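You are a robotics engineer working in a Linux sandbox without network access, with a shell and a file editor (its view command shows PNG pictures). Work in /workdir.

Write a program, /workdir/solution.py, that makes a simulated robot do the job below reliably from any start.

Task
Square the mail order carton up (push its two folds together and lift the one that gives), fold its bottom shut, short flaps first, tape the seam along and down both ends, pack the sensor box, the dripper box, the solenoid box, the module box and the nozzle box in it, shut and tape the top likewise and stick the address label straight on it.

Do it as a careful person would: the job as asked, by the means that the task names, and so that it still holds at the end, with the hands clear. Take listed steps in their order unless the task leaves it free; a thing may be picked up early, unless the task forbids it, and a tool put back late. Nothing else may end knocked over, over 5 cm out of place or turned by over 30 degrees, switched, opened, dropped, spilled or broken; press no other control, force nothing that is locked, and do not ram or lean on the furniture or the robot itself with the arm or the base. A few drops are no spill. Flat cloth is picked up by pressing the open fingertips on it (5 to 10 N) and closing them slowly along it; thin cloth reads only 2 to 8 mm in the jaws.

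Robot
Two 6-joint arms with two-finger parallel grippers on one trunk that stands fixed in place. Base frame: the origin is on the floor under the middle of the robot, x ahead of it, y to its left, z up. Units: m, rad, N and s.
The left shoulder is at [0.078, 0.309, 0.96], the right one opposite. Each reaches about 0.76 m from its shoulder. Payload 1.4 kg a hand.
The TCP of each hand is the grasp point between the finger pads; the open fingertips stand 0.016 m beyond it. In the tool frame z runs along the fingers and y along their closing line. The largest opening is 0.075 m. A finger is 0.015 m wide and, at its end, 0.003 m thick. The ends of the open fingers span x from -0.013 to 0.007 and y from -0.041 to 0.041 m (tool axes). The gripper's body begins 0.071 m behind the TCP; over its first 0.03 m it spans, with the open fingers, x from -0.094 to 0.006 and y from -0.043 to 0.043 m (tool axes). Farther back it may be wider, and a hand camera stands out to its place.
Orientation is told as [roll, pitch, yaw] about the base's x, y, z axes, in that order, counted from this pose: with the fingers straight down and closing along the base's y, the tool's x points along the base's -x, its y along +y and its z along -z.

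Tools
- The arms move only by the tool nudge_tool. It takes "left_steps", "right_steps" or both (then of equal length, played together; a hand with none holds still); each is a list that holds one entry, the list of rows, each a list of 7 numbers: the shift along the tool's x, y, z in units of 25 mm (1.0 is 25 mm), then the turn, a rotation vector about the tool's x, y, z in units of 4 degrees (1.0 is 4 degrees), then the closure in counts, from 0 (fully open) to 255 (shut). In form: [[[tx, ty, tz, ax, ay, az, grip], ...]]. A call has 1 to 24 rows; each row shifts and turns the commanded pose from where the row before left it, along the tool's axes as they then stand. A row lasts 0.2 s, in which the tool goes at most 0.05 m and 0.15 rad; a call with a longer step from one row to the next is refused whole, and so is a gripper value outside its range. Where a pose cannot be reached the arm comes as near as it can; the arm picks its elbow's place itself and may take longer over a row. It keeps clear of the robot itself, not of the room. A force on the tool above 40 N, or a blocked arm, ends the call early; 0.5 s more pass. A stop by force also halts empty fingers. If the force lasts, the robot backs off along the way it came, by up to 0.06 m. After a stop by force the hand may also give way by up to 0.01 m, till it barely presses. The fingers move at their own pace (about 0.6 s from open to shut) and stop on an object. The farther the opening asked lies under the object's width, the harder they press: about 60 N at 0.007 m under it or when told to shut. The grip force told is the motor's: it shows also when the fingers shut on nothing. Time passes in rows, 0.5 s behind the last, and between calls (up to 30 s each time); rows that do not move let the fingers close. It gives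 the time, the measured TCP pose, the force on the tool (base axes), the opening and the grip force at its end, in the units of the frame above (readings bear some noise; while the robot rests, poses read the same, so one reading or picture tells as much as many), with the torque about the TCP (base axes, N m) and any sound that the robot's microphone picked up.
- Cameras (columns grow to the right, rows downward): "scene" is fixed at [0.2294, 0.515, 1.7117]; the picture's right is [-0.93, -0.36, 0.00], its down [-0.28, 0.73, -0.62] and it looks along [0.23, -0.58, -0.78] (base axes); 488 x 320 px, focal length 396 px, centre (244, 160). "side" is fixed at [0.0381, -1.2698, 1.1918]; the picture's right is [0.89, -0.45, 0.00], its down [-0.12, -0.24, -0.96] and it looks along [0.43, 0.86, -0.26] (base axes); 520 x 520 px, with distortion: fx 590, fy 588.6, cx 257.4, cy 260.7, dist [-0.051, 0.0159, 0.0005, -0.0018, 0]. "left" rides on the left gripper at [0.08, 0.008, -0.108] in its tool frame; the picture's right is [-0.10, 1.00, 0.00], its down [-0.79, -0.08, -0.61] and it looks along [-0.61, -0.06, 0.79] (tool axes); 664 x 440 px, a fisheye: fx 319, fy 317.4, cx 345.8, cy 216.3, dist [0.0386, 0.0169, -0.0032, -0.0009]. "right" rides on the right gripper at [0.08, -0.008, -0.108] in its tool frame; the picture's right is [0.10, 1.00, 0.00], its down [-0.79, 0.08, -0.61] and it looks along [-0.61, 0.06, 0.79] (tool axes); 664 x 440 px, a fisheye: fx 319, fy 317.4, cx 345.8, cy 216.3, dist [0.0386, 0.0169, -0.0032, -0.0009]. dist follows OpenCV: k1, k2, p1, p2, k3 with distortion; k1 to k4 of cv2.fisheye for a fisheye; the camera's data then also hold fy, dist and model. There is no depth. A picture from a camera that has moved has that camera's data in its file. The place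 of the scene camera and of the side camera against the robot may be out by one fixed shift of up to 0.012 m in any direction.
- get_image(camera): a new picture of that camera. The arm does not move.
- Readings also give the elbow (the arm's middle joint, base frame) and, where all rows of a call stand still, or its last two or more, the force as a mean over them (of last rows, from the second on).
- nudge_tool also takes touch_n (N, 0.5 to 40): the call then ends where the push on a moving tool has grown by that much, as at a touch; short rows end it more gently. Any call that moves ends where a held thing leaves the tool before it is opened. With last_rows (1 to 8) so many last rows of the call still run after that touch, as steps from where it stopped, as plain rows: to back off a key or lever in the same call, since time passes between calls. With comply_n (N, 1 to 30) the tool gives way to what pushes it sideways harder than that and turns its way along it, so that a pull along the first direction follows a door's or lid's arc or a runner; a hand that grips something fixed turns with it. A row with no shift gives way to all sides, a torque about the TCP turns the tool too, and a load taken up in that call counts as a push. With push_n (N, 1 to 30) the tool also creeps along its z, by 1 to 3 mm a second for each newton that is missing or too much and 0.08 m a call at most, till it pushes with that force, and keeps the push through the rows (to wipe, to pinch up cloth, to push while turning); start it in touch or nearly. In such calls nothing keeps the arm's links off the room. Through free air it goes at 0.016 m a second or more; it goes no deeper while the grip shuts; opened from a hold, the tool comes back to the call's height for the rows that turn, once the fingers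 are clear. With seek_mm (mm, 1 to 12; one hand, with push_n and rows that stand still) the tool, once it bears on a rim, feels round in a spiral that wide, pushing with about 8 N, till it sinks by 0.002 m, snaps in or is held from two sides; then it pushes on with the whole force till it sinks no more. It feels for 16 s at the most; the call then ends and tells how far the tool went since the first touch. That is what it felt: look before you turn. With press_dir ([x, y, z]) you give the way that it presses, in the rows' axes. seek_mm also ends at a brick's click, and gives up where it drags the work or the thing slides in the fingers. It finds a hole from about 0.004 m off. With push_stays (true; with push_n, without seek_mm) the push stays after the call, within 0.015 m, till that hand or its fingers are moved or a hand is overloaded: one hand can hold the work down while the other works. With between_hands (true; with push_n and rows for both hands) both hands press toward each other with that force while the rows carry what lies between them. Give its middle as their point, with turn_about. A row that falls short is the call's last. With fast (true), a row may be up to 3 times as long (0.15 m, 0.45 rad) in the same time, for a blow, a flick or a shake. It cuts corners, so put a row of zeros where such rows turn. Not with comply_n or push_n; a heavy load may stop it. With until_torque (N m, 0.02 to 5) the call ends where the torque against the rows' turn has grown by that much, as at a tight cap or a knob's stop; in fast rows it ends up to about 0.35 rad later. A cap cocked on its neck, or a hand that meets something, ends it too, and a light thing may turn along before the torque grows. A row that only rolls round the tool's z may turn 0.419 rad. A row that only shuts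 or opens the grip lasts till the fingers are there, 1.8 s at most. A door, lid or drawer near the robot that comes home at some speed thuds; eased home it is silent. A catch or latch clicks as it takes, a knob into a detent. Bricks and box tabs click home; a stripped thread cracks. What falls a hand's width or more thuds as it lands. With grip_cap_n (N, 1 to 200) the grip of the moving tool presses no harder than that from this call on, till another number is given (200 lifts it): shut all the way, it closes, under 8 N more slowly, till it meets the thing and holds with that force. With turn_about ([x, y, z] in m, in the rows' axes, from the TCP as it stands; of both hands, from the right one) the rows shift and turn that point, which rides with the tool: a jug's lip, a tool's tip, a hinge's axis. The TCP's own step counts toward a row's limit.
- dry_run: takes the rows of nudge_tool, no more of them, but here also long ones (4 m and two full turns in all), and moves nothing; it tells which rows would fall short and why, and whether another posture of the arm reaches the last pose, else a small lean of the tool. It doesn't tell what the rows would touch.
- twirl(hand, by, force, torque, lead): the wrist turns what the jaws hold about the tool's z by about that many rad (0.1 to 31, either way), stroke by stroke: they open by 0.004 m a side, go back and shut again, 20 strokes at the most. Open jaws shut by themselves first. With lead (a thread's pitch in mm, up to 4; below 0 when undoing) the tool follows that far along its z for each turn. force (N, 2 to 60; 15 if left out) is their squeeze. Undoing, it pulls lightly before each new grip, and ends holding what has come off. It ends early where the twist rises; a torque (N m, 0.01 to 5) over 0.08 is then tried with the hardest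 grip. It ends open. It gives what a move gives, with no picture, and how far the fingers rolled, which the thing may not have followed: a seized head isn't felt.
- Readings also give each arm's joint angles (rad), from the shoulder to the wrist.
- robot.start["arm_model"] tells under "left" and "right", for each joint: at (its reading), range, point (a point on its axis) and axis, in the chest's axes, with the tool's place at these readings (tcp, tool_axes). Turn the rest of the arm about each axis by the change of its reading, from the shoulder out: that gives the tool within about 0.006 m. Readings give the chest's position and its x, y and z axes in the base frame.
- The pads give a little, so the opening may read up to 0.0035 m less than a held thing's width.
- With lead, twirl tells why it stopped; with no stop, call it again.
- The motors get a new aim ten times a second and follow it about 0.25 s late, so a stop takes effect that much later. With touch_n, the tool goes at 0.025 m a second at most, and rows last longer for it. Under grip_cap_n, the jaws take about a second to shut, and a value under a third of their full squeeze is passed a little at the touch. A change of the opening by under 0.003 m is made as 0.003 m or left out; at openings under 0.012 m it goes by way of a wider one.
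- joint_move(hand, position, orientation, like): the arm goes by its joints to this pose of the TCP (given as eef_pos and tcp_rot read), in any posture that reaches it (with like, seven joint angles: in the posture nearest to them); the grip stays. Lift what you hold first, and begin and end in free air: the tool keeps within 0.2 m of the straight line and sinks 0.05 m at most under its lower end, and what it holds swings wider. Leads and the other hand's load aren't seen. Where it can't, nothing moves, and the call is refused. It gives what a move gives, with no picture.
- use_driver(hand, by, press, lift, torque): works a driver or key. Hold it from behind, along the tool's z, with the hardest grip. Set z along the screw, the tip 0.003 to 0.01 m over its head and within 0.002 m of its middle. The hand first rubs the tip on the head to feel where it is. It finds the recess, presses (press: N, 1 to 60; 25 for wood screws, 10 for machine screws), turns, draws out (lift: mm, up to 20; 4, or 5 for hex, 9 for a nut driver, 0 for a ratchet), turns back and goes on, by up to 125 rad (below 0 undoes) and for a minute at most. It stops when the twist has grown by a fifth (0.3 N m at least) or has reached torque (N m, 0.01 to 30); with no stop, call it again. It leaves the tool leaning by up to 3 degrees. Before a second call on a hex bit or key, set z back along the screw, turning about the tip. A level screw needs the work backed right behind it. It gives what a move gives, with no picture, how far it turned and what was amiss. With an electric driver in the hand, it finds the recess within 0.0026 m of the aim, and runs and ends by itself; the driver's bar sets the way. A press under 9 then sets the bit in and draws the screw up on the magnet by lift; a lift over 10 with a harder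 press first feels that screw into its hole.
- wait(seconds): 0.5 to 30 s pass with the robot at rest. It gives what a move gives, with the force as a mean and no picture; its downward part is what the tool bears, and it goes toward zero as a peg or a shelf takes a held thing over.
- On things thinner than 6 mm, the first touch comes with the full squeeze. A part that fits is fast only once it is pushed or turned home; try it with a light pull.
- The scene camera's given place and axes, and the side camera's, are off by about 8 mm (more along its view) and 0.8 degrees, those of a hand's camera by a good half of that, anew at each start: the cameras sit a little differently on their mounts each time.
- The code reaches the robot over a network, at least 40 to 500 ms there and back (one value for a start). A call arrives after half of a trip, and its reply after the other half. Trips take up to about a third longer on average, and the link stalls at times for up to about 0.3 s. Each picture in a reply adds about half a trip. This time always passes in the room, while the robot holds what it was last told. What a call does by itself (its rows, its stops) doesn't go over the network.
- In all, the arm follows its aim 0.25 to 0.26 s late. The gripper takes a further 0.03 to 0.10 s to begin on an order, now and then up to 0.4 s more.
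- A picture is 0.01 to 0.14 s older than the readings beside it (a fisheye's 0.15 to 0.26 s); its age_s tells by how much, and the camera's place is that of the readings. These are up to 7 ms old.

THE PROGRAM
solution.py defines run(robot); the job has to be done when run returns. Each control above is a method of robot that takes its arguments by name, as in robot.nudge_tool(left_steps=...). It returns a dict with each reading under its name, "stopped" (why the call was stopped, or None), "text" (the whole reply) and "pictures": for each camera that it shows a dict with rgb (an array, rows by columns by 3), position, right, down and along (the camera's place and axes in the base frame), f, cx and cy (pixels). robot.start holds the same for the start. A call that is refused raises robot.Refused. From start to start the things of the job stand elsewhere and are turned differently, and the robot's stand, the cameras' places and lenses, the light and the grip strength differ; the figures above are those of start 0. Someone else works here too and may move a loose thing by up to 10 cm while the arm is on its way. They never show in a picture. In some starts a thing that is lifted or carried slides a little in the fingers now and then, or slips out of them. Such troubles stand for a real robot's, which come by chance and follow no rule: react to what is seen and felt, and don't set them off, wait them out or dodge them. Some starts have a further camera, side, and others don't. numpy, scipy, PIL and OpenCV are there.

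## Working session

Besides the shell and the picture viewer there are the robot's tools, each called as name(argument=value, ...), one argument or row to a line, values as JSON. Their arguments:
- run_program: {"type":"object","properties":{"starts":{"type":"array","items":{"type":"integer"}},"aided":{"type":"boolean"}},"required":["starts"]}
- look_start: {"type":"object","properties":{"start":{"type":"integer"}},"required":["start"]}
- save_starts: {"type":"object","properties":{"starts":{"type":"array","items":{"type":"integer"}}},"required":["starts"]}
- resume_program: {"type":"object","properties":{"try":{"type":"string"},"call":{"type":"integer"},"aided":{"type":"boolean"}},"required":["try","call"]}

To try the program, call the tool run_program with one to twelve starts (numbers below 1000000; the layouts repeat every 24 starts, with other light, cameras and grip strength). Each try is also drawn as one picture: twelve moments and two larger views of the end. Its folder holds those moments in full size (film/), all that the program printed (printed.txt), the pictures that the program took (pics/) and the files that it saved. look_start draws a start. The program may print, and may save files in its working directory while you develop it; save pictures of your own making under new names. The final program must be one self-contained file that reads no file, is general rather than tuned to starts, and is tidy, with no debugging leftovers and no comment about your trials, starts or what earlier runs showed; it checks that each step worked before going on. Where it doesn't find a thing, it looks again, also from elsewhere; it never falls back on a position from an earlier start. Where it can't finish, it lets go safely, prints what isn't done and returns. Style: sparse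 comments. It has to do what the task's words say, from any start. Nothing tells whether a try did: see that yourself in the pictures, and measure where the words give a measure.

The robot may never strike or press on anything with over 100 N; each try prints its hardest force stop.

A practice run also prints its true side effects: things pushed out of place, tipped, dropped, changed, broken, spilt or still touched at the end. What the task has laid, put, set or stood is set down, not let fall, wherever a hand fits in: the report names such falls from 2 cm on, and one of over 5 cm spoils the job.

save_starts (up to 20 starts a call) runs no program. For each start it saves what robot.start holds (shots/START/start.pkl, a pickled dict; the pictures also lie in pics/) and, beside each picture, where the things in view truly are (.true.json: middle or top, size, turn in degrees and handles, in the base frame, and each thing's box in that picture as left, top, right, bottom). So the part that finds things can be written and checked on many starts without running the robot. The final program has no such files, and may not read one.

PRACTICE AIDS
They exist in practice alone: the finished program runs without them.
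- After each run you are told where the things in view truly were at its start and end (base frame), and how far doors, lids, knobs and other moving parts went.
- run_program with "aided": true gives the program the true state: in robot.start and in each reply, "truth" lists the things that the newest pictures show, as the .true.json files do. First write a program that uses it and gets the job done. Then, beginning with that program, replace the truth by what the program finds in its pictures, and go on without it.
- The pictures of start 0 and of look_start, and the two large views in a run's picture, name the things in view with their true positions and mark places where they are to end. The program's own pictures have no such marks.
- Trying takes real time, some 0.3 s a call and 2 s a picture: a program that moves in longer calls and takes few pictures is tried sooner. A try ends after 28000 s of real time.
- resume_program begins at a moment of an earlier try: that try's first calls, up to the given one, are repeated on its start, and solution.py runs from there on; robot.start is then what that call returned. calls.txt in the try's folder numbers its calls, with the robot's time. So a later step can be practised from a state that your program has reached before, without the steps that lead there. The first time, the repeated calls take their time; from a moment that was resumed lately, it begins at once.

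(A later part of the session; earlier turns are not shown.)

```bash
cd /workdir && sed -n 521,1010p src/job.py
```

```text
        heading, lean, spin, along, side = grid(np.arange(-75, 31, 15) * D2R, np.arange(25, 71, 15) * D2R, np.arange(-90, 91, 45) * D2R,
                                                (-0.06, -0.03, 0, 0.03, 0.06), (-0.06, -0.045))
        options = tip_pose(apply(S, np.c_[along, side, 0 * side]), aimed(self.left.heading(S[:3, 3]) + heading, lean, spin))
        self.press_top(options, 0, partner, 0.3 * lean + 5 * np.abs(along + 0.02))

    def lift_off(self, arm, height=0.06):
        arm.push = None
        self.follow({arm: pose(height * EZ) @ arm.goal}, 0.08)

    def roller(self, S):
        return apply(inv(S) @ self.right.T @ inv(self.grasp), ROLLER)

    def roll(self, S, along, up, tilt, push=(0, 0), speed=0.04):
        """Rolls the gun to a place in the seam's frame, pressing by push; tells where the roller has got to."""
        R = self.right
        R.push = S[:3, :3] @ [push[0], 0, push[1]]
        self.follow({R: pose(self.drift * S[:3, 1]) @ self.rolling(S, along, up, tilt)}, speed)
        at = self.roller(S)
        self.drift = np.clip(self.drift - 0.5 * at[1], -0.012, 0.012)
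        print('      roll', np.round([along * 1e3, up * 1e3, tilt]), push, '->', (at * 1e3).round(), felt(R) @ S[:3, :3] // 0.5 / 2)  #dev
        return at[0], at[2]

    def start_tape(self, S):
        L, R, r, end = self.left, self.right, ROLLER_R, LONG / 2 + CARD
        partner = R.solve(np.array([self.rolling(S, a, r, -10) for a in (-end, -0.08, -0.035)]))[0]
        along, lean, twist, flip = grid((0.02, 0.035, 0.05), np.arange(-30, 61, 10) * D2R, np.arange(-20, 21, 10) * D2R, (1, -1))
        A = rz(twist) @ frame(ry(lean) @ -EZ, y=flip[:, None] * EY)
        self.press_top(S @ tip_pose(np.outer(along, EX), A), 0.075, partner, np.abs(twist) + 0.5 * np.abs(lean - 0.3) + 5 * along, True)
        R.point, self.drift = apply(inv(self.grasp), ROLLER), 0.0
        self.reach(R, self.rolling(S, -end - r - 0.03, -0.04, -10))
        self.refine(R, within=0.003)
        self.roll(S, -end - r, -0.04, -10)
        self.roll(S, -end - r, -0.04, -10, (7, 0))
        wall = self.roll(S, -end - r, -0.012, -10, (7, 1))[0]
        for up in np.arange(-0.002, 0.03, 0.005):
            if self.roll(S, wall, up, -10, (5, 1))[0] > wall + r:
                break
        else:
            raise Failed("the tape gun doesn't get over the edge")
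        for along in np.linspace(wall + r + 0.022, -0.04, 3):
            at = self.roll(S, along, r, -10, (1, -8))
            if at[1] < 0:
                raise Failed("the tape gun has slipped off the top")

    def end_tape(self, S):
        L, R, r, end = self.left, self.right, ROLLER_R, LONG / 2 + CARD
        self.lift_off(L)
        self.park(L)
        for along, tilt in ((0, -20), (0.045, -33), (0.085, -45)):
            top = self.roll(S, along, r, tilt, (1, -8))[1]
        partner = R.solve(np.array([self.rolling(S, *p) for p in ((0.09, r, -45), (end + r, -0.05, -48), (end + r, -0.04, -15))]))[0]
        self.brace(partner)
        for along in np.arange(end - 0.01, end + 0.04, 0.007):
            if self.roll(S, along, r, -48, (1, -6))[1] < top - r:
                break
        else:
            raise Failed("the tape gun doesn't get over the far edge")
        self.roll(S, end + r, top - r - 0.016, -48, (0, -1))
        self.snapped = False
        for down in np.arange(0.018, 0.06, 0.008):
            if self.roll(S, end + r, top - r - down, -48, (-7, -1))[1] < -0.04 or self.snapped:
                break
        for tilt in (-48, -40, -32, -24, -16, -8):
            if not self.snapped and tilt > -48:
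                self.roll(S, end + max(r, 0.025 * math.sin((tilt + 64) * D2R)), -0.046, tilt, (-5, 0))
            if self.snapped:
                break
        for along, up in ((0.03, -0.045), (0.04, 0), (0.02, 0.05)):
            self.roll(S, end + r + along, up, tilt)
        R.push, R.point = None, TIP * EZ
        self.lift_off(L)

    def tape(self):
        self.park(self.left)
        self.take_gun(self.things["gun"][0], TAPING_GRASP)
        self.see_carton()
        S = self.seam_frame()
        self.start_tape(S)
        self.aid_note('mid tape')  #dev
        self.end_tape(S)
        self.park(self.left)
        self.put_gun(self.gun_spot)
        self.carton.flaps[self.carton.upper] = math.pi / 2
        self.see_carton()
        self.aid_tape()  #dev
        if self.carton.flaps[self.carton.upper, ::2].min() > 80 * D2R:
            self.taped, self.long_flaps_shut = self.taped + 1, False

    def box_grasps(self, name):
        """Tool poses in a box's frame that take it from above, and what each costs."""
        half = self.things[name][1]
        turns = np.arange(4) if half[0] < 0.033 else np.array([0, 2])
        tilt, turn, along = grid(np.arange(-55, 56, 5) * D2R, turns, (-0.022, -0.011, 0, 0.011, 0.022))
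        spot = np.c_[along, 0 * along, 0 * along + max(0.023 - half[2], half[2] - 0.014)]
        G = pose(np.zeros(3), rz(turn * math.pi / 2)) @ pose(spot, aimed(0, tilt))
        keep = np.abs(along) < half[turn.astype(int) % 2] - 0.007
        return G[keep], (0.2 * np.abs(tilt) + 15 * np.abs(along) + 0.5 * (turn % 2))[keep]

    def box_balls(self, name, grasp):
        half = self.things[name][1]
        size = 0.7 * half[2]
        centres = grid((-1, 0, 1), (-1, 1), (-1, 1)).T * (half - 0.8 * size)
        return np.c_[apply(inv(grasp), centres), np.full(len(centres), size)]

    def rate_grasps(self, arm, name, T, carton=None):
        """Scores tool poses at which the open hand comes down on a box."""
        table, *rest = self.fixed((name,))
        ways = pose([[0, 0, 0], [0, 0, 0.04]]) @ T.reshape(-1, 1, 4, 4)
        score = self.rate(arm, ways, rest + (carton or self.carton).boxes(), [table], 0.075, False, keep=2500)
        return score.reshape(T.shape[:-2])

    def take_box(self, arm, name, P, grasp):
        T = P @ grasp
        self.clear_of(arm, T[None])
        self.reach(arm, pose(0.045 * EZ) @ T, 0.075)
        self.refine(arm, within=0.003)
        off = self.glance(arm, name)
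        T = off @ T
        self.follow({arm: [pose(0.04 * EZ) @ T, T]}, 0.06)
        self.jaws({arm: 0}, grip_cap_n=14)
        print('took', name, arm.gap, arm.force)  #dev
        if arm.gap < 0.02:
            raise Failed("the fingers have missed the %s box" % name)
        if arm.gap > 2 * self.things[name][1][int(abs(grasp[1, 1]) > 0.5)] + 0.002:
            grasp = inv(self.things[name][0]) @ T
        arm.holds, arm.held, self.grasp = name, self.box_balls(name, grasp), grasp
        self.follow({arm: pose(0.045 * EZ) @ T}, 0.08)

    def slot_grasps(self, name, carton):
        """The grasps with which the left hand can set a box into its slot, and what each costs."""
        G, cost = self.box_grasps(name)
        F, T = floor_frame(carton), self.slot(name, carton) @ G
        gap = 2 * self.things[name][1][1] + 0.006
        score = self.rate(self.left, np.stack([over_slot(F, T), T], 1), end_walls(F), (), gap, False) - 9 * (np.abs(G[:, 1, 1]) < 0.5)
        keep = score > min(0.5, score.max() - 0.15)
        return G[keep], cost[keep] - score[keep]

    def slot(self, name, carton):
        along, row, under = SLOTS[name]
        return floor_frame(carton) @ pose([along, row, self.things[name][1][2] + (2 * self.things[under][1][2] if under else 0)])

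    def free_spots(self, name):
        """Places on the table for a box, and what each is worth: most where it is out of the way and ready to be packed."""
        L, half = self.left, self.things[name][1]
        x, y, twist = grid(np.arange(self.edge + 0.045, 0.68, 0.025), np.arange(-0.1, self.rims[1] - 0.04, 0.025), (-0.5, 0, 0.5))
        spots = pose(np.c_[x, y, 0 * x + TABLE + half[2]], rz(np.arctan2(y - L.base[1], x - L.base[0]) + twist))
        rim = grid((-1, 0, 1), (-1, 0, 1), (0,)).T * half @ np.swapaxes(spots[:, :3, :3], 1, 2) + spots[:, None, :3, 3]
        room = box_distance(rim, self.everything((name, "table"))).min(-1)
        aside = box_distance(rim, self.work_zone()).min(-1) > 0.02
        keep = (room > 0.022) & (norm(spots[:, :3, 3] - self.things[name][0][:3, 3]) > 0.02)
        if not keep.any():
            raise Failed("there is no free spot for the %s box" % name)
        spots, packing = spots[keep], standing(PACKING)
        G, cost = self.slot_grasps(name, packing)
        ready = self.rate_grasps(L, name, spots[:, None] @ G[np.argsort(cost)[:4]], packing).max(1)
        worth = np.maximum(ready, -1) + (2 * aside + 8 * np.minimum(room, 0.045) + 0.5 * y)[keep]
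        worth -= 8 * np.maximum(norm(spots[:, :2, 3] - L.base[:2]) - 0.55, 0)
        return np.vstack([spots, spots @ pose(np.zeros(3), rz(math.pi))]), np.tile(worth, 2)

    def restage(self, name):
        """Moves a box to a better spot; a hand that can't stand square to it takes it askew."""
        P, half = self.things[name]
        spots, worth = self.free_spots(name)
        G, cost = self.box_grasps(name)
        twist, side = grid((0, -0.35, 0.35), (0, -0.2, 0.2, -0.38, 0.38))
        askew = P @ pose(np.outer(0.02 * np.abs(side), EZ), rz(twist) @ rx(side))
        cost = cost + np.outer(2.5 * np.abs(twist) + 4 * np.abs(side), 1 + 9 * (np.abs(G[:, 1, 1]) < 0.5))
        plans = []
        for arm in self.arms:
            picks = self.rate_grasps(arm, name, askew[:, None] @ G)
            totals = 2 * picks - cost
            some = np.argsort(-totals.max(0))[:20]
            skew = totals.argmax(0)[some]
            best = np.argsort(30 * np.maximum(norm(spots[:, :2, 3] - arm.base[:2]) - 0.62, 0) - worth)[:120]
            score = np.minimum(self.rate_grasps(arm, name, spots[best, None] @ G[some]), picks[skew, some])
            total = score + totals[skew, some] + worth[best, None] - 9 * (score < 0)
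            i, j = np.unravel_index(total.argmax(), total.shape)
            plans.append((total[i, j], score[i, j], arm, askew[skew[j]], G[some[j]]))
        _, score, arm, taken, grasp = max(plans, key=lambda plan: plan[0])
        print('restage', name, arm.hand, score.round(2), (logr((inv(P) @ taken)[:3, :3]) / D2R).round()[::2])  #dev
        if score > -0.3:
            self.take_box(arm, name, taken, grasp)
            self.set_down(arm)

    def set_down(self, arm):
        name, grasp = arm.holds, self.grasp
        spots, worth = self.free_spots(name)
        score = self.rate_grasps(arm, name, spots @ grasp)
        spot = spots[np.argmax(score + worth - 9 * (score < 0))]
        print('   to', spot[:2, 3])  #dev
        self.reach(arm, pose(0.04 * EZ) @ spot @ grasp)
        self.refine(arm, within=0.004)
        self.aid_note('carry', arm)  #dev
        self.follow({arm: pose(-0.002 * EZ) @ spot @ grasp}, 0.05)
        self.jaws({arm: 0.075})
        arm.release()
        self.things[name] = spot, self.things[name][1]
        self.follow({arm: pose(0.05 * EZ) @ arm.goal}, 0.1)
        self.seek(name, self.shoot(arm, "scene"))

    def packing_grasp(self, name, carton):
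        """The best grasp that takes a box from where it lies to its slot, and its score."""
        G, cost = self.slot_grasps(name, carton)
        score = self.rate_grasps(self.left, name, self.things[name][0] @ np.stack([G, pose(np.zeros(3), rz(math.pi)) @ G]), carton)
        turned, k = np.unravel_index(np.argmax(2 * score - cost), score.shape)
        return self.things[name][0] @ pose(np.zeros(3), rz(turned * math.pi)), G[k], score[turned, k]

    def in_the_way(self, name):
        P, half = self.things[name]
        near = box_distance(apply(P, grid((-1, 0, 1), (-1, 0, 1), (0,)).T * half), self.work_zone()).min() < 0.005
        return near or self.packing_grasp(name, standing(PACKING))[2] < 0.1

    def work_zone(self):
        half = np.array([LONG / 2 + 0.015, WIDE / 2 + 0.015, 0.1])
        zone = [(pose([x, y, TABLE], rz(yaw)), half) for x, y, yaw in (SHORT_FLAPS, TAPING, TIPPING, PACKING)]
        return zone + [(self.carton.T, np.array([HIGH_LONG + FLAP, LONG / 2 + 0.025, 0.1]))] * bool(self.carton.shear < 0.5)

    def clear_work_zone(self):
        """Moves the boxes that are in the way, or that couldn't be taken later, to spots beside the work."""
        for _ in range(3):
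            for name in sorted(SLOTS, key=lambda name: -self.things[name][0][1, 3]):
                if self.in_the_way(name):
                    self.restage(name)
        self.cleared = True

    def slot_way(self, name, grasp):
        """Tool poses from above the open carton down to a box's slot, with the hand's camera inside the near flap."""
        L, F, T = self.left, floor_frame(self.carton), self.slot(name, self.carton) @ grasp
        last = over_slot(F, T)
        heights = np.linspace(0.238, last[2, 3] - FLOOR, 9)
        rows = SLOTS[name][1] * np.clip((0.203 - heights) / 0.09, 0, 1)
        s, lean = grid(np.arange(-0.03, 0.081, 0.005), np.arange(15, 61, 5) * D2R)
        options = F @ np.array([pose(np.c_[s, 0 * s + y, 0 * s + z], aimed(0, lean)) for y, z in zip(rows, heights)])
        options[-1] = last
        held, L.held = L.held, self.box_balls(name, grasp)
        try:
            way = self.thread(L, options, [end_walls(F)] * 9, [()] * 9, 2 * self.things[name][1][1], what="reaching into the carton")
        finally:
            L.held = held
        return np.concatenate([way, [T]])

    def pack_box(self, name):
        L = self.left
        P, grasp, score = self.packing_grasp(name, self.carton)
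        print('pack', name, score.round(2), 'tilt', (math.acos(-grasp[2, 2]) / D2R) // 1, grasp[:3, 3])  #dev
        if score < -0.1:
            return self.restage(name)
        way = self.slot_way(name, grasp)
        self.take_box(L, name, P, grasp)
        self.clear_of(L, way)
        self.reach(L, way[0])
        self.confirm(L)
        self.follow({L: way[1:-1]}, 0.08)
        self.refine(L, within=0.002)
        self.aid_note('carry', L)  #dev
        self.follow({L: pose(-0.002 * EZ) @ way[-1]}, 0.04)
        errs(self)  #dev
        if (L.T - way[-1])[2, 3] > 0.008:
            self.follow({L: way[-2::-1]}, 0.1)
            raise Failed("the %s box doesn't go down into its place" % name)
        self.jaws({L: L.gap + 0.009})
        L.release()
        self.packed[name] = True
        self.follow({L: way[-2::-1]}, 0.1)
        self.aid_note('packed', L)  #dev

    def label_spot(self):
        """Where the label's middle goes: on the right half of the top, its long side along the seam."""
        return self.foot_frame() @ pose([0, -0.04, 2 * HIGH_LONG + 1.5 * CARD])

    def label_way(self, spot, grasp):
        """Tool poses that touch the label's far edge down, lay it flat from there and draw away."""
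        steps = ((0.076, 0.1, 25), (0.076, 0.07, 25), (0.077, 0.056, 25), (0.089, 0.038, 25), (0.096, 0.02, 25), (0.098, 0.009, 27),
                 (0.098, 0.014, 27), (0.135, 0.022, 27), (0.14, 0.08, 27))
        return np.stack([spot @ tip_pose([LABEL[0] - back, 0, up], ry(pitch * D2R) @ grasp) for back, up, pitch in steps], -3)

    def take_label(self):
        L = self.left
        self.seek("feeder")
        P = self.things["feeder"][0]
        heading, pitch, flip = grid(np.arange(-30, 31, 10) * D2R, np.arange(5, 31, 5) * D2R, (1, -1))
        grasp = frame(rz(heading)[..., 0], y=flip[:, None] * EZ)
        T = P @ tip_pose([0.016 - LABEL[0], 0, 0], ry(pitch) @ grasp)
        pick = np.stack([pose(-0.04 * P[:3, 0]) @ T, T, pose(0.04 * EZ) @ T, pose(0.1 * EZ) @ T], 1)
        feeder = P @ FEEDER[0], FEEDER[1]
        score = np.minimum(self.rate(L, pick, self.everything(("feeder",)), [feeder], 0.03, False),
                           self.rate(L, self.label_way(self.label_spot(), grasp), self.fixed(), self.carton.boxes(), 0.0, False))
        k = np.argmax(score - np.abs(heading) - pitch)
        print('label', score[k], heading[k] / D2R, pitch[k] / D2R, flip[k])  #dev
        self.clear_of(L, pick[k])
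        self.reach(L, pick[k, 0], 0.03)
        self.refine(L, within=0.002)
        self.aid_note('label near', L)  #dev
        self.follow({L: pick[k, 1]}, 0.05)
        self.refine(L, within=0.002)
        self.jaws({L: 0}, grip_cap_n=20)
        self.follow({L: pick[k, 2:]}, 0.05)
        self.grasp, L.holds = grasp[k], "label"
        self.aid_note('label held', L)  #dev
        sheet = np.c_[grid((0.025, 0.055, 0.085), (-0.022, 0.022)).T, np.zeros(6)] @ ry(0.23).T
        L.held = np.c_[sheet @ grasp[k] + TIP * EZ, np.full(6, 0.02)]

    def stick_label(self):
        L, R, spot = self.left, self.right, self.label_spot()
        way = self.label_way(spot, self.grasp)
        press = [(0.03, 0, 0.07), (0.03, 0, 0.015), (0.03, 0, 0), (0, 0, 0)]
        rub = [(x, y, 0) for y, s in ((0, 1), (0.028, -1), (-0.028, 1)) for x in (-0.058 * s, 0, 0.058 * s)]
        apart_from = [L.solve(way[5])[0]] * len(press) + [False] * len(rub)
        tips = apply(spot, press + rub)
        poses = self.tip_way(R, tips, np.tile(-EZ, (len(tips), 1)), [self.carton] * len(tips), range(12), apart_from, "pressing the label")
        self.reach(L, way[0])
        self.confirm(L)
        self.follow({L: way[1]}, 0.06)
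        self.refine(L)
        L.held = None
        self.follow({L: way[2:6]}, 0.03)
        self.reach(R, poses[0], 0)
        self.follow({R: poses[1]}, 0.06)
        self.refine(R, within=0.003)
        R.push = -5 * EZ
        self.follow({R: poses[2:4]}, 0.04)
        self.follow({L: way[6]}, 0.04, grips={L: 0.014})
        L.release()
        self.labelled = True
        self.follow({L: way[7:]}, 0.04)
        self.brace(R.solve(poses[3:])[0])
        self.follow({R: poses[4:]}, 0.05)
        self.lift_off(R)
        self.lift_off(L)
        self.see_carton()

    def slide_carton(self, target):
        """Pinches an upright flap and slides the carton to a place (x, y, yaw)."""
        c, end = self.carton, self.carton.upper
        S, goal = self.foot_frame(), pose([*target[:2], TABLE], rz(target[2]))
        moves = np.array([between(S, goal, t) for t in np.linspace(0, 1, 4)]) @ inv(S)
        walls = [i for i in range(4) if abs(c.flaps[end, i]) < 20 * D2R]
        wall, along, lean, flip = grid(walls, (-0.04, 0, 0.04), np.arange(-60, 61, 10) * D2R, (1, -1))
        out = (2 * end - 1) * EX
        grasps = c.plates()[0][4 + 4 * end + wall.astype(int)] @ pose(
            (FLAP / 2 - 0.02) * out + np.outer(along, EY), frame(rz(lean) @ -out, y=flip[:, None] * EZ))
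        ways = moves @ grasps[:, None]
        ways = np.concatenate([pose(0.05 * EZ) @ ways[:, :1], ways, pose(0.05 * EZ) @ ways[:, -1:]], 1)
        best = None
        for arm in self.arms:
            fits = self.rate(arm, ways[:, :2], c.boxes(), gap=0.05, partner=False) > 0.4
            score = self.rate(arm, ways, self.fixed(), gap=0.05, partner=False) - 20.0 * ~fits - 5 * np.abs(along) - 0.2 * np.abs(lean)
            if best is None or score.max() > best[0]:
                best = score.max(), arm, ways[score.argmax()]
        score, arm, way = best
        print('slide', arm.hand, score)  #dev
        if score < -0.5:
            raise Failed("no hand can take the carton to its place")
        self.clear_of(arm, way)
        self.reach(arm, way[0], 0.05)
        self.refine(arm, within=0.004)
        self.confirm(arm)
        self.follow({arm: way[1]}, 0.08)
        self.pinch(arm, 60)
        self.follow({arm: way[2:-1]}, 0.08)
        self.refine(arm, within=0.004)
        self.jaws({arm: 0.05})
        arm.release()
        self.follow({arm: way[-1]}, 0.1)
        c.moved(moves[-1])
        self.see_carton()

    def clear_of(self, arm, way):
        """Parks the other hand if it is in this one's way."""
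        if self.clearance(arm, arm.solve(way)[0], ()).min() < 0.05:
            self.park(self.other(arm))


    def back_off(self, arm):
        """Draws a hand a little away from what it touches."""
        arm.push, arm.point, arm.goal = None, TIP * EZ, arm.T
        if arm.holds == "carton":
            self.jaws({arm: 0.03}, grip_cap_n=200)
            arm.release()
        elif arm.holds in (*BOXES, "gun") and arm.gap < 0.008:
            arm.release()
        elif not arm.holds and arm.grip > 250 and arm.gap > 0.008:
            self.jaws({arm: 0.075})
        if self.clearance(arm, arm.q, self.everything()) < 0.012:
            ways = unit(grid((-1, 0, 1), (-1, 0, 1), (0.01, 1, 3)).T - 0.5 * arm.T[:3, 2])
            options = pose(ways[:, None] * np.array([0.015, 0.03, 0.05])[:, None]) @ arm.T
            q, margin = arm.solve(options)
            room = np.minimum(self.clearance(arm, q, self.everything()), 0.03)
            self.follow({arm: options[np.argmax(room.sum(1) + 0.3 * np.minimum(margin.min(1), 0))]}, 0.06)
        if not arm.synced:
            self.sync(arm)

    def recover(self):
        """Takes the hands off the work and finds everything anew."""
        for arm in self.arms:
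            self.back_off(arm)
        if not self.unknown:
            for arm in self.arms:
                if arm.holds:
                    self.park(arm)
            self.see_carton()
            for name in ("gun", *BOXES):
                if name not in (*self.packed, self.left.holds, self.right.holds):
                    self.seek(name, self.shoot(*self.arms, "scene"))
        self.unsure = False

    def stands_at(self, place, slack=1):
        return np.all(np.array(apart(self.foot_frame(), pose([*place[:2], TABLE], rz(place[2])))) < slack * np.array([0.015, 0.08]))

    def opening_step(self):
        c = self.carton
        if not self.cleared:
            return "make room", self.clear_work_zone
        if c.shear < 20 * D2R and any(plan := self.flat_plan()):
            return "push the flat carton into reach", self.place_flat, *plan
        if not c.stands and c.shear < 70 * D2R:
            return "square the carton up", self.square
        return "stand the carton up", self.stand_up, 0, 28 * D2R, (0.455, -0.12)

    def closing_step(self, end):
        flaps, name = self.carton.flaps[end] / D2R, ("bottom", "top")[end]
        place = TAPING if end or flaps[1::2].min() > 78 or flaps[::2].max() > 15 else SHORT_FLAPS
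        if self.long_flaps_shut and flaps[::2].min() > 38:
            return "tape the " + name, self.tape
        if not self.stands_at(place, 1 + 2 * (flaps.max() > 15 and (end or place is SHORT_FLAPS))) and flaps[::2].max() < 15:
            return "slide the carton to close the " + name, self.slide_carton, place
        if flaps[::2].max() < 15 and flaps[1::2].min() < 78:
            for wall in (1, 3):
                if flaps[wall] < 15:
                    return "bend a short %s flap" % name, self.break_crease, wall
            return "fold the short %s flaps" % name, (self.shut_short_flaps, self.latch_short_flaps)[end]
        for wall in (0, 2):
            if flaps[wall] < 15:
                return "bend a long %s flap" % name, self.break_crease, wall
        return "fold the long %s flaps" % name, self.shut_long_flaps

    def next_step(self):
        """What is to be done now, going by the state of things: words, a method and its arguments."""
        c = self.carton
        if self.unsure:
            return "look things over", self.recover
        if not self.calibrated:
            return "find the flat carton", self.calibrate
        if self.unknown:
            return "find the things on the table", self.survey
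        for arm in self.arms:
            if arm.holds == "gun":
                return "lay the tape gun down", self.put_gun, self.gun_spot
            if arm.holds in BOXES:
                return "set the %s box down" % arm.holds, self.set_down, arm
        if self.taped < 2 and not self.gun_is_ready():
            return "turn the tape gun round", self.stage_gun
        if self.taped == 0:
            return self.closing_step(0) if c.stands else self.opening_step()
        if self.taped == 1:
            if not c.stands:
                return "stand the carton on its bottom", self.stand_up, 1, PACKING[2] - math.pi / 2, PACKING[:2]
            if not c.upper:
                return ("tip the carton over", self.lay_down) if self.stands_at(TIPPING, 2) else ("slide the carton round", self.herd, TIPPING)
            for name in SLOTS:
                if name not in self.packed:
                    if not self.stands_at(PACKING, 1 + bool(self.packed)):
                        return "slide the carton to pack it", self.slide_carton, PACKING
                    return "pack the %s box" % name, self.pack_box, name
            return self.closing_step(1)
        if not self.gun_home:
            return "put the tape gun back", self.return_gun
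        if not self.labelled:
            return ("stick the label on", self.stick_label) if self.left.holds else ("take the label", self.take_label)
        return None

    def work(self):
        tries = collections.Counter()
        while step := self.next_step():
            words, method, *arguments = step
            tries[words] += 1
            if tries[words] > (30 if self.unsure else 6):
                print("Gave up trying to", words)
                break
            self.aid_step(words)  #dev
            try:
                method(*arguments)
            except Failed as error:
                print("Couldn't %s: %s" % (words, error))
                self.unsure = True
        for arm in self.arms:
            self.back_off(arm)
            self.park(arm)
```

```bash
cd /workdir && cat src/eyes.py src/aid.py src/dev.py
```

```text
# ---------------------------------------------------------------- looking
FINGERTIPS = np.array([[0.0055, -0.0398, TIP], [0.0055, 0.0398, TIP]])
ABOVE_FINGERS = rx(-0.27)
CALIBRATION_VIEWS = 13
# the parts of the table that are searched first, as middle and reach
AREAS = {"board": ((0.85, -0.2), (0.2, 0.3)), "feeder": ((0.66, 0.08), (0.2, 0.3)), "gun": ((0.52, -0.6), (0.22, 0.25)),
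         **dict.fromkeys(BOXES, ((0.56, 0.05), (0.3, 0.45)))}
# the room that things take up which aren't plain boxes
BULK = {"gun": [(pose([0.04, 0.007, 0]), np.array([0.052, 0.052, 0.029])), (pose([-0.09, -0.017, 0]), np.array([0.064, 0.012, 0.017])),
                (pose([0.125, -0.038, 0]), np.array([0.03, 0.025, 0.027]))],
        "feeder": [(pose([0.015, 0, -0.0375]), np.array([0.072, 0.06, 0.0375]))],
        "board": [(BOARD[0] @ pose([0, 0, -0.025]), BOARD[1] + [0.005, 0.005, 0.028]), (pose([0.17, -0.5, 0]), np.array([0.15, 0.3, 0.11]))]}


def unsmall(T):
    return np.concatenate([T[..., :3, 3], logr(T[..., :3, :3])], -1)


def find_flat(shots):
    """The flat carton, as cameras show it that may be off by centimetres, and the share of its outline found."""
    carton = Carton(pose((TABLE + CARD / 2) * EZ))
    poses, halves = carton.plates()
    axes = [*area((0.47, -0.15), (0.21, 0.3), 0.03), around(0, 0.8, 0.13)]
    T = planar(scan(shots, face_points(poses, halves, 200), ON_CARD, planar, axes)[0][0])
    x, _, share = fit(shots, lambda x: T @ planar(x) @ pose(x[3] * EZ) @ poses, halves, (0.03, 0.03, 0.1, 0.02), CARD_COLOURS, (0.03, 0.015, 0.008))
    return carton.but(T=T @ planar(x) @ carton.T), share


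def camera_error(shot, carton, sigma, search=0.0):
    """The shift and turn of a camera with which it sees the carton as given, their information, and the share of the outline found."""
    poses, halves = carton.plates()
    x, T = np.zeros(6), shot.T
    if search:
        points = face_points(poses, halves, 200)
        x[3:] = scan([shot], points, ON_CARD, lambda X: T @ pose(np.zeros(3), Rot.from_rotvec(-X).as_matrix()) @ inv(T),
                     [around(0, search, 0.05)] * 3)[0][0]
    return fit([shot], lambda x: T @ inv(T @ small(x)) @ poses, halves, sigma, CARD_COLOURS, (0.025, 0.012, 0.006, 0.003), x)


def find_fingertips(shots, view):
    """The pixels of the open fingertips, which stay dark in all of a hand's pictures."""
    light = np.percentile([shot.tone[..., 2] for shot in shots], 75, axis=0)
    tips = []
    for column, row in view.astype(int):
        window = light[row - 35:row + 35, column - 30:column + 30]
        dark = window < (np.percentile(window, 5) + np.median(window[:10])) / 2
        parts = cv2.connectedComponents(dark.astype(np.uint8))[1]
        rows, columns = np.nonzero(parts == 1 + np.argmax(np.bincount(parts.ravel(), minlength=2)[1:]))
        if not len(rows):
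            raise Failed("a hand's camera doesn't show its fingers")
        tips.append([column - 30 + columns[rows <= rows.min() + 2].mean(), row - 35 + rows.min()])
    return np.array(tips)


class Eyes(Robot):
    """Keeps track of what is where on the table."""

    def __init__(self, link):
        super().__init__(link)
        self.tints, self.scene_error = {}, np.eye(4)
        self.scene = View(link.start["pictures"]["scene"]).T[:3, 3]
        self.carton, self.calibrated, self.things, self.packed = None, False, {}, {}
        self.edge, self.rims = 0.25, (-1.0, 0.6)
        self.unknown = [(pose([0.7, -0.1, TABLE]), np.array([0.45, 0.9, 0.11])), (pose([0.9, -0.1, TABLE]), np.array([0.21, 0.9, 0.36]))]

    def fixed(self, without=()):
        """Boxes that stand for all on the table but the carton."""
        boxes = [(pose([self.edge + 0.5, -0.1, TABLE - 0.03]), np.array([0.5, 1.0, 0.03]))] * ("table" not in without)
        for name, (T, half) in self.things.items():
            if name not in (*without, *self.packed, self.left.holds, self.right.holds):
                boxes += [(T @ P, size) for P, size in BULK.get(name, [(np.eye(4), half)])]
        return boxes + self.unknown

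    def everything(self, without=()):
        return self.fixed(without) + (self.carton.boxes() if self.carton else [])

    def reach(self, arm, T, gap=None, without=(), hold=1):
        return self.go(arm, T, self.everything(without), gap, hold=hold)

    def hides(self, arm, q, target, size):
        """How far the arm reaches into the scene camera's view of a thing of this size."""
        centres, radii = arm.body(q)
        far = norm(target - self.scene)
        beside = (norm(np.cross(centres - target, (self.scene - target) / far)) - radii) * far / norm(centres - self.scene)
        return np.maximum(size - beside.min(-1), 0)

    def park(self, arm):
        headings = arm.side * np.arange(35, 96, 10) * D2R
        options = tip_pose(arm.base + 0.27 * rz(headings)[..., 0], aimed(headings, 0.15))
        hidden = self.hides(arm, arm.solve(options)[0], np.array([0.46, -0.14, TABLE]), 0.28)
        T = options[np.argmin(hidden + 0.03 * np.abs(headings))]
        if apart(T, arm.goal)[0] > 0.01:
            self.reach(arm, T)

    def shoot(self, *cameras):
        spheres = [np.concatenate(column) for column in zip(*(arm.body(arm.q) for arm in self.arms))]
        shots = []
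        for camera in cameras:
            reply = self.link.get_image(camera=getattr(camera, "hand", camera))
            (name, pic), = reply["pictures"].items()
            T = camera.T @ camera.mount if name in SIDE else View(pic).T @ self.scene_error
            shots.append(Shot(pic, T, spheres, self.tints.get(name)))
            self.tints.setdefault(name, shots[-1].tint)
            shots[-1].name = name; record(self, shots[-1], pic, spheres, reply)  #dev
        return shots

    def viewpoints(self, arm, target, distances, heights, rolls):
        """Tool poses at which the hand's camera has the target in the clear part of its picture."""
        heading, height, far, roll = grid(np.arange(-120, 121, 15) * D2R, np.array(heights) * D2R, distances, np.array(rolls) * D2R)
        A = aimed(arm.heading(target) + heading, math.pi / 2 - height, roll) @ rz(math.pi / 2)
        return pose(target - far[:, None] * A[..., 2], A @ ABOVE_FINGERS) @ inv(arm.mount), np.abs(roll)

    def view_from(self, arm, target, distance, other_view=False):
        """Takes a hand to where its camera sees the target well and the arm doesn't hide it from the scene camera."""
        options, rolled = self.viewpoints(arm, target, distance * np.array([0.85, 1, 1.2, 1.45]), (35, 45, 55, 65, 75), (-40, -20, 0, 20, 40))
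        q, margin = arm.solve(options)
        options, q, rolled = (part[margin > 0.08] for part in (options, q, rolled))
        if not len(options):
            return False
        eye = (options @ arm.mount)[:, :3, 3] - target
        cost = (0.25 * np.abs(q - arm.q).max(-1) + 0.4 * rolled + 2 * np.abs(np.log(norm(eye) / distance)) + 2 * np.abs(unit(eye)[:, 2] - 0.8)
                + 6 * self.hides(arm, q, target, 0.45 * distance) - 0.8 * arm.side * unit(eye)[:, 1])
        if other_view:
            cost += 1.2 * unit(eye) @ self.rng.normal(size=3)
        some = np.argsort(cost)[:250]
        room = self.clearance(arm, q[some], self.everything())
        if room.max() < 0.02:
            return False
        self.reach(arm, options[some[np.argmin(cost[some] + 100 * np.maximum(0.04 - room, 0))]], hold=2)
        return True

    def look(self, target, distance, arms=None, other_view=False):
        """Pictures of a place from the free hands and from the scene camera."""
        target = np.array(target, float)
        arms = sorted((arm for arm in arms or self.arms if not arm.holds), key=lambda arm: norm(arm.tip - target))
        return self.shoot(*[arm for arm in arms if self.view_from(arm, target, distance, other_view)], "scene")

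    def calibration_poses(self, arm):
        """Postures, as unlike as can be, from which a hand sees the flat carton."""
        options = self.viewpoints(arm, self.carton.middle[:3, 3], (0.3, 0.36, 0.43, 0.52), (40, 50, 60, 70, 82), range(-120, 121, 30))[0]
        q, margin = arm.solve(options)
        options, q = options[margin > 0.12], q[margin > 0.12]
        free = self.clearance(arm, q, self.everything()) > 0.035
        options, q = options[free], q[free]
        chosen = [norm(q - arm.q).argmin()]
        while len(chosen) < CALIBRATION_VIEWS:
            chosen.append(norm((q[:, None] - q[chosen]) * [2, 1, 1, 1, 1, 0.7]).min(1).argmax())
        for k in range(1, len(chosen)):
            chosen[k:] = sorted(chosen[k:], key=lambda i: np.abs(q[i] - q[chosen[k - 1]]).max())
        return options[chosen]

    def watch_flat(self, arm):
        """What a hand's camera sees of the flat carton and of its own fingers, from many postures."""
        self.park(self.other(arm))
        shots, views = [], []
        for T in self.calibration_poses(arm):
            self.reach(arm, T, 0.075, hold=2)
            shots += self.shoot(arm)
            x, info, share = camera_error(shots[-1], self.carton, [0.03] * 3 + [0.08] * 3, 0.15)
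            if share > 0.5:
                noise = np.linalg.inv(info) + np.diag([0.0004] * 3 + [0.0015] * 3) ** 2
                views.append((*arm.state(), shots[-1].T, x, np.linalg.cholesky(np.linalg.inv(noise)).T))
        if len(views) < 8:
            raise Failed("the %s hand's camera doesn't see the flat carton" % arm.hand)
        tips = find_fingertips(shots, shots[0].project(FINGERTIPS, arm.mount))
        return [np.array(column) for column in zip(*views)], shots[0], tips

    def adjust(self, watched):
        """Fits both arms' errors and the carton's place to what the hands saw."""
        M = self.carton.middle

        def misfits(x):
            back = M @ inv(planar(x[60:])) @ inv(M)
            parts = [x[60:] / [0.03, 0.03, 0.05]]
            for arm, z, ((q, tau, play, T, error, root), shot, tips) in zip(self.arms, x[:60].reshape(2, 30), watched):
                cal = CAL_MEAN + z * CAL_SIGMA
                mount = camera_mount(arm.hand) @ small(cal[6:12])
                off = (root @ (unsmall(inv(T) @ back @ true_pose(arm.hand, cal, q, tau, play) @ mount) - error)[..., None])[..., 0]
                parts += [z, (off / (1 + (off ** 2).mean(1, keepdims=True) / 4) ** 0.25).ravel(), (shot.project(FINGERTIPS, mount) - tips).ravel()]
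            return np.concatenate(parts)

        result = least_squares(misfits, np.zeros(63), max_nfev=25)
        self.last_fit = result  #dev
        for arm, z in zip(self.arms, result.x[:60].reshape(2, 30)):
            arm.cal = CAL_MEAN + z * CAL_SIGMA
            arm.goal = arm.T
        self.carton.moved(M @ planar(result.x[60:]) @ inv(M))
        return np.sqrt(np.mean(result.fun ** 2))

    def calibrate(self):
        """Learns how the arms and the cameras truly stand, with the flat carton as the mark."""
        self.carton, self.tints = None, {}
        for arm in self.arms:
            arm.cal = CAL_MEAN.copy()
            self.sync(arm)
            self.park(arm)
        first, share = find_flat(self.shoot("scene"))
        if share < 0.7:
            first, share = surest([find_flat(self.look((0.48, -0.25, TABLE), 0.45, other_view=True)), (first, share)])
        if share < 0.3:
            raise Failed("the flat carton isn't found")
        self.carton = first.but()
        watched = [self.watch_flat(arm) for arm in self.arms]
        self.park(self.right)
        shot, = self.shoot("scene")
        if apart(find_flat([shot])[0].middle, first.middle)[0] > 0.02 or self.adjust(watched) > 2.5:
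            raise Failed("the pictures of the flat carton don't agree")
        self.scene_error = small(camera_error(shot, self.carton, [0.012] * 6, 0.04)[0])
        self.calibrated = True
        self.aid_frame()  #dev

    def survey(self):
        """Finds the table's edges and all that is on it."""
        shots = []
        for spots in (((0.55, 0.1), (0.5, -0.62)), ((0.45, 0.3), (0.68, -0.22))):
            arms = [arm for arm, spot in zip(self.arms, spots) if self.view_from(arm, np.r_[spot, TABLE], 0.4)]
            shots += self.shoot(*arms, "scene")
        self.edge = find_edge(shots, grid((0,), np.linspace(-0.75, 0.3, 40), (TABLE,)).T, EX, np.arange(0.15, 0.5, 0.01))
        line = grid(np.linspace(0.4, 0.75, 20), (0,), (TABLE,)).T
        self.rims = find_edge(shots, line, EY, np.arange(-1.3, -0.8, 0.01)), -find_edge(shots, line, -EY, np.arange(-0.8, -0.25, 0.01))
        for name in AREAS:
            self.seek(name, shots)
        self.unknown = []

    def seek(self, name, shots=()):
        """Finds a thing; while the find is doubtful, looks again from elsewhere and farther afield."""
        centre, reach = (self.things[name][0][:2, 3], 0.13) if name in self.things else AREAS[name]
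        spot = centre
        for attempt in range(7):
            if attempt or not shots:
                near = [arm for arm in self.arms if norm(arm.base[:2] - spot) < 0.72]
                shots = self.look([*spot, TABLE + 0.03], 0.3, near, attempt > 1)
            T, half, share = find_thing(shots, name, centre, reach)
            self.aid_thing(name, T, half, share)  #dev
            if share > 0.58 - 0.025 * attempt:
                self.things[name] = T, half
                return
            if attempt:
                centre, reach = AREAS[name]
            spot = T[:2, 3] if share > 0.25 and attempt % 3 < 2 else centre + self.rng.uniform(-0.7, 0.7, 2) * reach
        raise Failed("the %s isn't found" % name)

    def glance(self, arm, name):
        """Checks from close by that a thing is still where it was; gives the small move that it is off by."""
        old, size = self.things[name]
        T, half, share = find_thing(self.shoot(arm, "scene"), name, old[:2, 3], 0.12)
        if name in BOXES and T[:3, 0] @ old[:3, 0] < 0:
            T = T @ pose(np.zeros(3), rz(math.pi))
        T, half, share = self.aid_thing(name, T, half, share, old)  #dev
        if share < 0.4:
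            raise Failed("the %s isn't seen from close by" % name)
        self.things[name] = T, half
        if np.any(np.array(apart(T, old)) > [0.014, 0.2]) or np.any(half != size):
            raise Failed("the %s isn't where it was" % name)
        return T @ inv(old)

    def see_carton(self, *arms):
        """Finds the carton where it is expected; failing that, looks from elsewhere and for it in other states."""
        guess, spot = self.carton, self.carton.middle[:3, 3]
        for attempt in range(4):
            shots = self.look(spot + 0.04 * EZ * guess.stands, 0.38, arms, attempt > 0)
            carton, share = find_carton(shots, guess, 0.05, 0.28)
            carton, share = self.aid_carton(carton, share, 'see')  #dev
            if share < 0.65:
                carton, share = surest(find_carton(shots, c, 0.18, 3) for c in (guess, *guess.toppled()))
            if share > 0.65 - 0.05 * attempt:
                self.carton = carton
                return
            spot = (spot + carton.middle[:3, 3]) / 2
        raise Failed("the carton isn't found")

    def confirm(self, *arms):
        """Makes sure that the carton hasn't been moved while the hands were on their way."""
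        seen, share = find_carton(self.shoot(*arms, "scene"), self.carton, 0.12, 0.42, bent=False)
        seen, share = self.aid_carton(seen, share, 'confirm')  #dev
        if share > 0.5 and np.any(np.array(apart(seen.middle, self.carton.middle)) > [0.012, 0.08]):
            self.carton = seen
            raise Failed("the carton isn't where it was")


def truth_carton(seen, guess, G):
    c = guess.but(); got = set()
    for n, t in seen.items():
        w = n.split()
        if w[0] != 'carton' or 'now' not in t: continue
        if w[2] == 'wall': c.shear = (180 - t['now'] if w[1] == 'back' else t['now']) * D2R
        else: c.flaps[int(w[2] == 'top'), WALLS.index(w[1])] = t['now'] * D2R; got.add((int(w[2] == 'top'), WALLS.index(w[1])))
    idx, P = ([0], [seen['carton']['centre']]) if 'carton' in seen else ([], [])
    for n, t in seen.items():
        w = n.split()
        if w[0] == 'carton' and 'now' in t:
            idx.append(WALLS.index(w[1]) + {'wall': 0, 'bottom': 4, 'top': 8}[w[2]]); P.append(t['centre'])
    if len(idx) < 4: return None
    loc = c.but(T=np.eye(4)).plates()[0][idx, :3, 3]; P = np.array(P)
    R = Rot.align_vectors(P - P.mean(0), loc - loc.mean(0))[0].as_matrix()
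    c.T = G @ pose(P.mean(0) - R @ loc.mean(0), R); c.got = got
    return c
def level(c):
    """the true carton, set level on its nearest face; and its tilt"""
    R = c.T[:3, :3]; k = np.argmax(np.abs(R[2])); v = R[:, k] * np.sign(R[2, k]); a = np.cross(v, EZ); tilt = math.asin(norm(a))
    if tilt > 0.15: return c, tilt
    M = pose(c.middle[:3, 3]); d = c.but(T=M @ pose(np.zeros(3), rotv(a)) @ inv(M) @ c.T)
    low = min(P[2, 3] - np.abs(P[2, :3]) @ half for P, half in d.boxes())
    if not d.stands: low = min(P[2, 3] - np.abs(P[2, :3]) @ half for P, half in d.boxes()[:4])
    return d.but(T=pose((TABLE - low) * EZ) @ d.T), tilt
def carton_error(c, t):
    d = (c.middle - t.middle)[:3, 3] * 1e3; a = logr(c.T[:3, :3] @ t.T[:3, :3].T) / D2R
    return norm(d[:2]), norm(a), (c.shear - t.shear) / D2R, ((c.flaps - t.flaps)[t.upper] / D2R).round().astype(int)
def say(c):
    m = c.middle; k = 1 if c.stands else 0
    return '%s %.3f %.3f yaw %.0f sh %.0f fl %s %s' % (('lies', 'up%d' % c.upper)[c.stands], *m[:2, 3], wrap(math.atan2(m[1, k], m[0, k]) / D2R, 180), c.shear / D2R, *(c.flaps / D2R).round().astype(int))
NAMES = {'gun': 'red tape gun', 'feeder': 'address label', **{n: n + ' box' for n in BOXES}}
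class Aided:
    """compares with the true state, and puts it in place of finds that are far off"""
    override = True
    def aid_frame(self):
        t = truth_carton(self.link.truth, self.carton, np.eye(4))
        self.G = self.carton.T @ inv(level(t)[0].T) if t else np.eye(4)
    def aid_step(self, words):
        self.tag = words; save(self, str(self.link.n)); print('[%d %.0fs] == %s' % (self.link.n, self.link.t, words))
    def aid_carton(self, c, share, how):
        if not self.link.aided:
            print('  [%d] %s %.2f %s' % (self.link.n, how, share, say(c))); return c, share
        t = truth_carton(self.link.fresh, self.carton, self.G)
        if t is None or (how == 'see' and t.stands and len({g for g in t.got if g[0] == t.upper}) < 4):
            self.link.get_image(camera='side' if 'side' in self.link.start['pictures'] else 'scene'); t = truth_carton(self.link.fresh, self.carton, self.G)
        if t is None: print('  no truth'); return c, share
        t, tilt = level(t); e = carton_error(c, t)
        bad = e[0] > 5 or e[1] > 2.5 or abs(e[2]) > 4 or share < 0.65 or (how == 'see' and t.stands and np.abs(e[3]).max() > 8)
        print('  [%d] %s %s%s | share %.2f err %.0f mm %.1f deg sh %.0f %s%s' % (self.link.n, how, say(t), ' TILT %.0f' % (tilt / D2R) * (tilt > 0.04), share, *e, ' BAD' * bool(bad)))
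        with open('finds.pkl', 'ab') as f: pickle.dump((self.link.n, how, (t.T, t.shear, t.flaps), (c.T, c.shear, c.flaps), share), f)
        return (t.but(), 1.0) if bad and self.override else (c, share)
    def aid_thing(self, name, T, half, share, old=None):
        t = self.link.fresh.get(NAMES.get(name)) or (old is None and self.link.truth.get(NAMES.get(name)))
        if not t: print('  [%d] %s %.2f %s' % (self.link.n, name, share, T[:2, 3])); return T, half, share
        Q = self.G @ pose(t['centre'], rz((t['yaw'] + 90 * (name == 'feeder')) * D2R))
        if name in BOXES and Q[:3, 0] @ (T if old is None else old)[:3, 0] < 0: Q = Q @ pose(np.zeros(3), rz(math.pi))
        d, a = apart(T, Q); bad = d > 0.009 or a > 0.12 or share < 0.45
        print('  [%d] %s %s %s | share %.2f err %.0f mm %.0f deg%s%s' % (self.link.n, 'seek' if old is None else 'glance', name, Q[:3, 3], share, d * 1e3, a / D2R, ' BAD' * bool(bad), '' if old is None else ' moved %.0f' % (apart(Q, old)[0] * 1e3)))
        return (Q, self.things[name][1], 1.0) if bad and self.override and old is not None else (T, half, share)
    def aid_note(self, tag, *arms):
        if not self.link.aided: return
        keep, self.tag = self.tag, tag; self.shoot(*arms, 'scene'); self.tag = keep
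        t = truth_carton(self.link.fresh, self.carton, self.G); out = say(t) if t and not arms else ''
        for arm in self.arms:
            h = self.link.fresh.get(NAMES.get({'label': 'feeder'}.get(arm.holds, arm.holds)))
            if h: out += ' %s off %s' % (arm.holds, (1e3 * (apply(inv(arm.T), apply(self.G, h['centre'])) - (inv(self.grasp)[:3, 3] if arm.holds != 'label' else 0))).round())
        if tag == 'packed': out = ' '.join('%s %s' % (n[:3], (1e3 * apply(inv(self.slot(n, self.carton)), apply(self.G, h['centre']))).round()) for n in self.packed if (h := self.link.fresh.get(NAMES[n])))
        print('  [%d] %s %s' % (self.link.n, tag, out))
    def aid_tape(self):
        if not self.link.aided: return
        keep, self.tag = self.tag, 'tape ends'; S = self.seam_frame()
        for arm in self.arms:
            target = apply(S, [arm.side * 0.125, 0, -0.02]); options = self.viewpoints(arm, target, (0.18, 0.24, 0.3), (20, 30, 40, 50, 60), range(-90, 91, 30))[0]
            out = unit((options @ arm.mount)[:, :3, 3] - target) @ S[:3, 0] * arm.side
            try: self.reach(arm, options[self.choose(arm, options[:, None], self.everything(), cost=-2 * out)], hold=2)
            except Failed: pass
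        self.shoot(*self.arms, 'scene'); self.tag = keep


import pickle, os, time
np.set_printoptions(precision=3, suppress=True, linewidth=200)
import builtins
def print(*a):
    with open('log.txt', 'a') as f: builtins.print(*a, file=f)
class Link:
    def __init__(self, robot, n=0):
        self.robot, self.n, self.start, self.Refused = robot, n, robot.start, robot.Refused
        self.truth, self.fresh, self.t = {}, {}, 0; self.aided = 'truth' in robot.start
        self.note(robot.start)
    def note(self, r):
        for t in r.get('truth', []) or []:
            self.truth[t['name'].replace('mail order ', '')] = self.fresh[t['name'].replace('mail order ', '')] = t
    def __getattr__(self, name):
        def call(**kw):
            r = getattr(self.robot, name)(**kw)
            self.n += 1; self.last = r; self.t = r.get('time_s', self.t)
            if name == 'get_image': self.note(r)
            else: self.fresh = {}
            for line in r['text'].split('\n'):
                if 'heard' in line or 'sound' in line: print('      [%d] %s' % (self.n, line))
            return r
        return call

def save(b, name):
    d = {k: v for k, v in b.__dict__.items() if k not in ('link', 'last_fit')}
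    pickle.dump((b.link.n, pack(d), b.link.truth), open('ck_%s.pkl' % name, 'wb'))
def pack(d):
    import io
    class P(pickle.Pickler):
        def reducer_override(self, o):
            if type(o).__name__ in ('Arm', 'Carton', 'View'): return (dict, ([('_cls', type(o).__name__)] + list(o.__dict__.items()),))
            return NotImplemented
    f = io.BytesIO(); P(f).dump(d); return f.getvalue()
def unpack(o, memo):
    if isinstance(o, dict) and '_cls' in o:
        if id(o) not in memo:
            x = memo[id(o)] = object.__new__(globals()[o['_cls']]); x.__dict__.update({k: unpack(v, memo) for k, v in o.items() if k != '_cls'})
        return memo[id(o)]
    if isinstance(o, dict): return {k: unpack(v, memo) for k, v in o.items()}
    if isinstance(o, (list, tuple)): return type(o)(unpack(v, memo) for v in o)
    return o
def load(robot, run, start, name):
    n, d, truth = pickle.load(open('/workdir/runs/%03d_start%d/ck_%s.pkl' % (run, start, name), 'rb'))
    b = Job.__new__(Job); b.__dict__.update(unpack(pickle.loads(d), {}))
    b.link = Link(robot, n); b.link.truth = {**truth, **b.link.truth}
    return b
def guarded(b):
    import traceback
    try: b.work()
    except Exception: print(traceback.format_exc())
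    print('END t %.0f cpu %.0f taped %d packed %d gun %d label %d' % (b.link.t, time.process_time(), b.taped, len(b.packed), b.gun_home, b.labelled))
def pics(b,tag,cams=('side',)):
    for c in cams:
        r=b.link.get_image(camera=c); cv2.imwrite('%s_%s.png'%(tag,c),r['pictures'][c]['rgb'][...,::-1])
def errs(b):
    for a in b.arms:
        if a.hand[0] in getattr(b, 'shown', 'lr'): print('     ', a.hand[0], 'err mm', ((a.T - a.goal)[:3, 3] * 1e3).round(0), 'deg', (logr(a.T[:3, :3] @ a.goal[:3, :3].T) / D2R).round(0), 'F', a.force, 'gap', a.gap)
def felt(a):
    pts, axes, T = chain(a.hand, a.q)
    J = np.cross(axes, apply(T, a.point) - pts)
    tau = STIFF * (a.q_cmd - a.leads[a.way, np.arange(6)] - a.q) - (weight_torques(a.hand, a.q, a.load) - weight_torques(a.hand, a.q)) * -1
    w = np.array([1, .5, .6, 3, 4, 4.])
    return np.linalg.lstsq(J * w[:, None], tau * w, rcond=None)[0]
def peek(b,arm,target,eye_dir,dist,tag):
    """points the hand's camera at a target from a direction"""
    d=unit(eye_dir); roll,j1,j2=grid(np.arange(-180,180,15)*D2R,(-0.3,0,0.3),(-0.5,-0.25,0))
    up=np.array([-d[1],d[0],0.]); C=pose(np.array(target)+d*dist,frame(-d,x=up)@rz(roll)@ry(j1)@rx(j2))
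    T=C@inv(arm.mount); k=b.choose(arm,T[:,None],b.everything(),cost=abs(j1)+abs(j2))
    b.reach(arm,T[k]); r=b.link.get_image(camera=arm.hand); cv2.imwrite(tag+'.png',r['pictures'][arm.hand]['rgb'][...,::-1])

def record(b,shot,pic,spheres,reply):
    p={k:v for k,v in pic.items() if k!='rgb'}; c=b.carton
    d=dict(n=b.link.n,t=b.link.t,name=shot.name,pic=p,png=cv2.imencode('.png',pic['rgb'])[1],T=shot.T,spheres=spheres,tint=shot.tint,truth=reply.get('truth'),
           tag=getattr(b,'tag',''),carton=c and (c.T,c.shear,c.flaps.copy()),states={a.hand:a.state() for a in b.arms},goals={a.hand:a.goal for a in b.arms},tools={a.hand:a.T for a in b.arms},things=dict(b.things),holds=[a.holds for a in b.arms],grasp=getattr(b,'grasp',None),gaps=[a.gap for a in b.arms])
    with open('shots.pkl','ab') as f: pickle.dump(d,f)

def aim_of(arm, reply):
    pts, axes, T = chain(arm.hand, arm.q)
    tau = (np.cross(axes, T[:3, 3] - pts) * reply[arm.hand + '_contact_force']).sum(-1) + axes @ reply[arm.hand + '_moment']
    return arm.q - tau / STIFF
def resume(robot, options):
    """loads the checkpoint whose joint readings fit"""
    def off(o):
        b = load(robot, *o); return sum(norm(a.q - joints_of(a.hand, robot.start[a.hand + '_joint angles'])) for a in b.arms)
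    return load(robot, *min(options, key=off))
```

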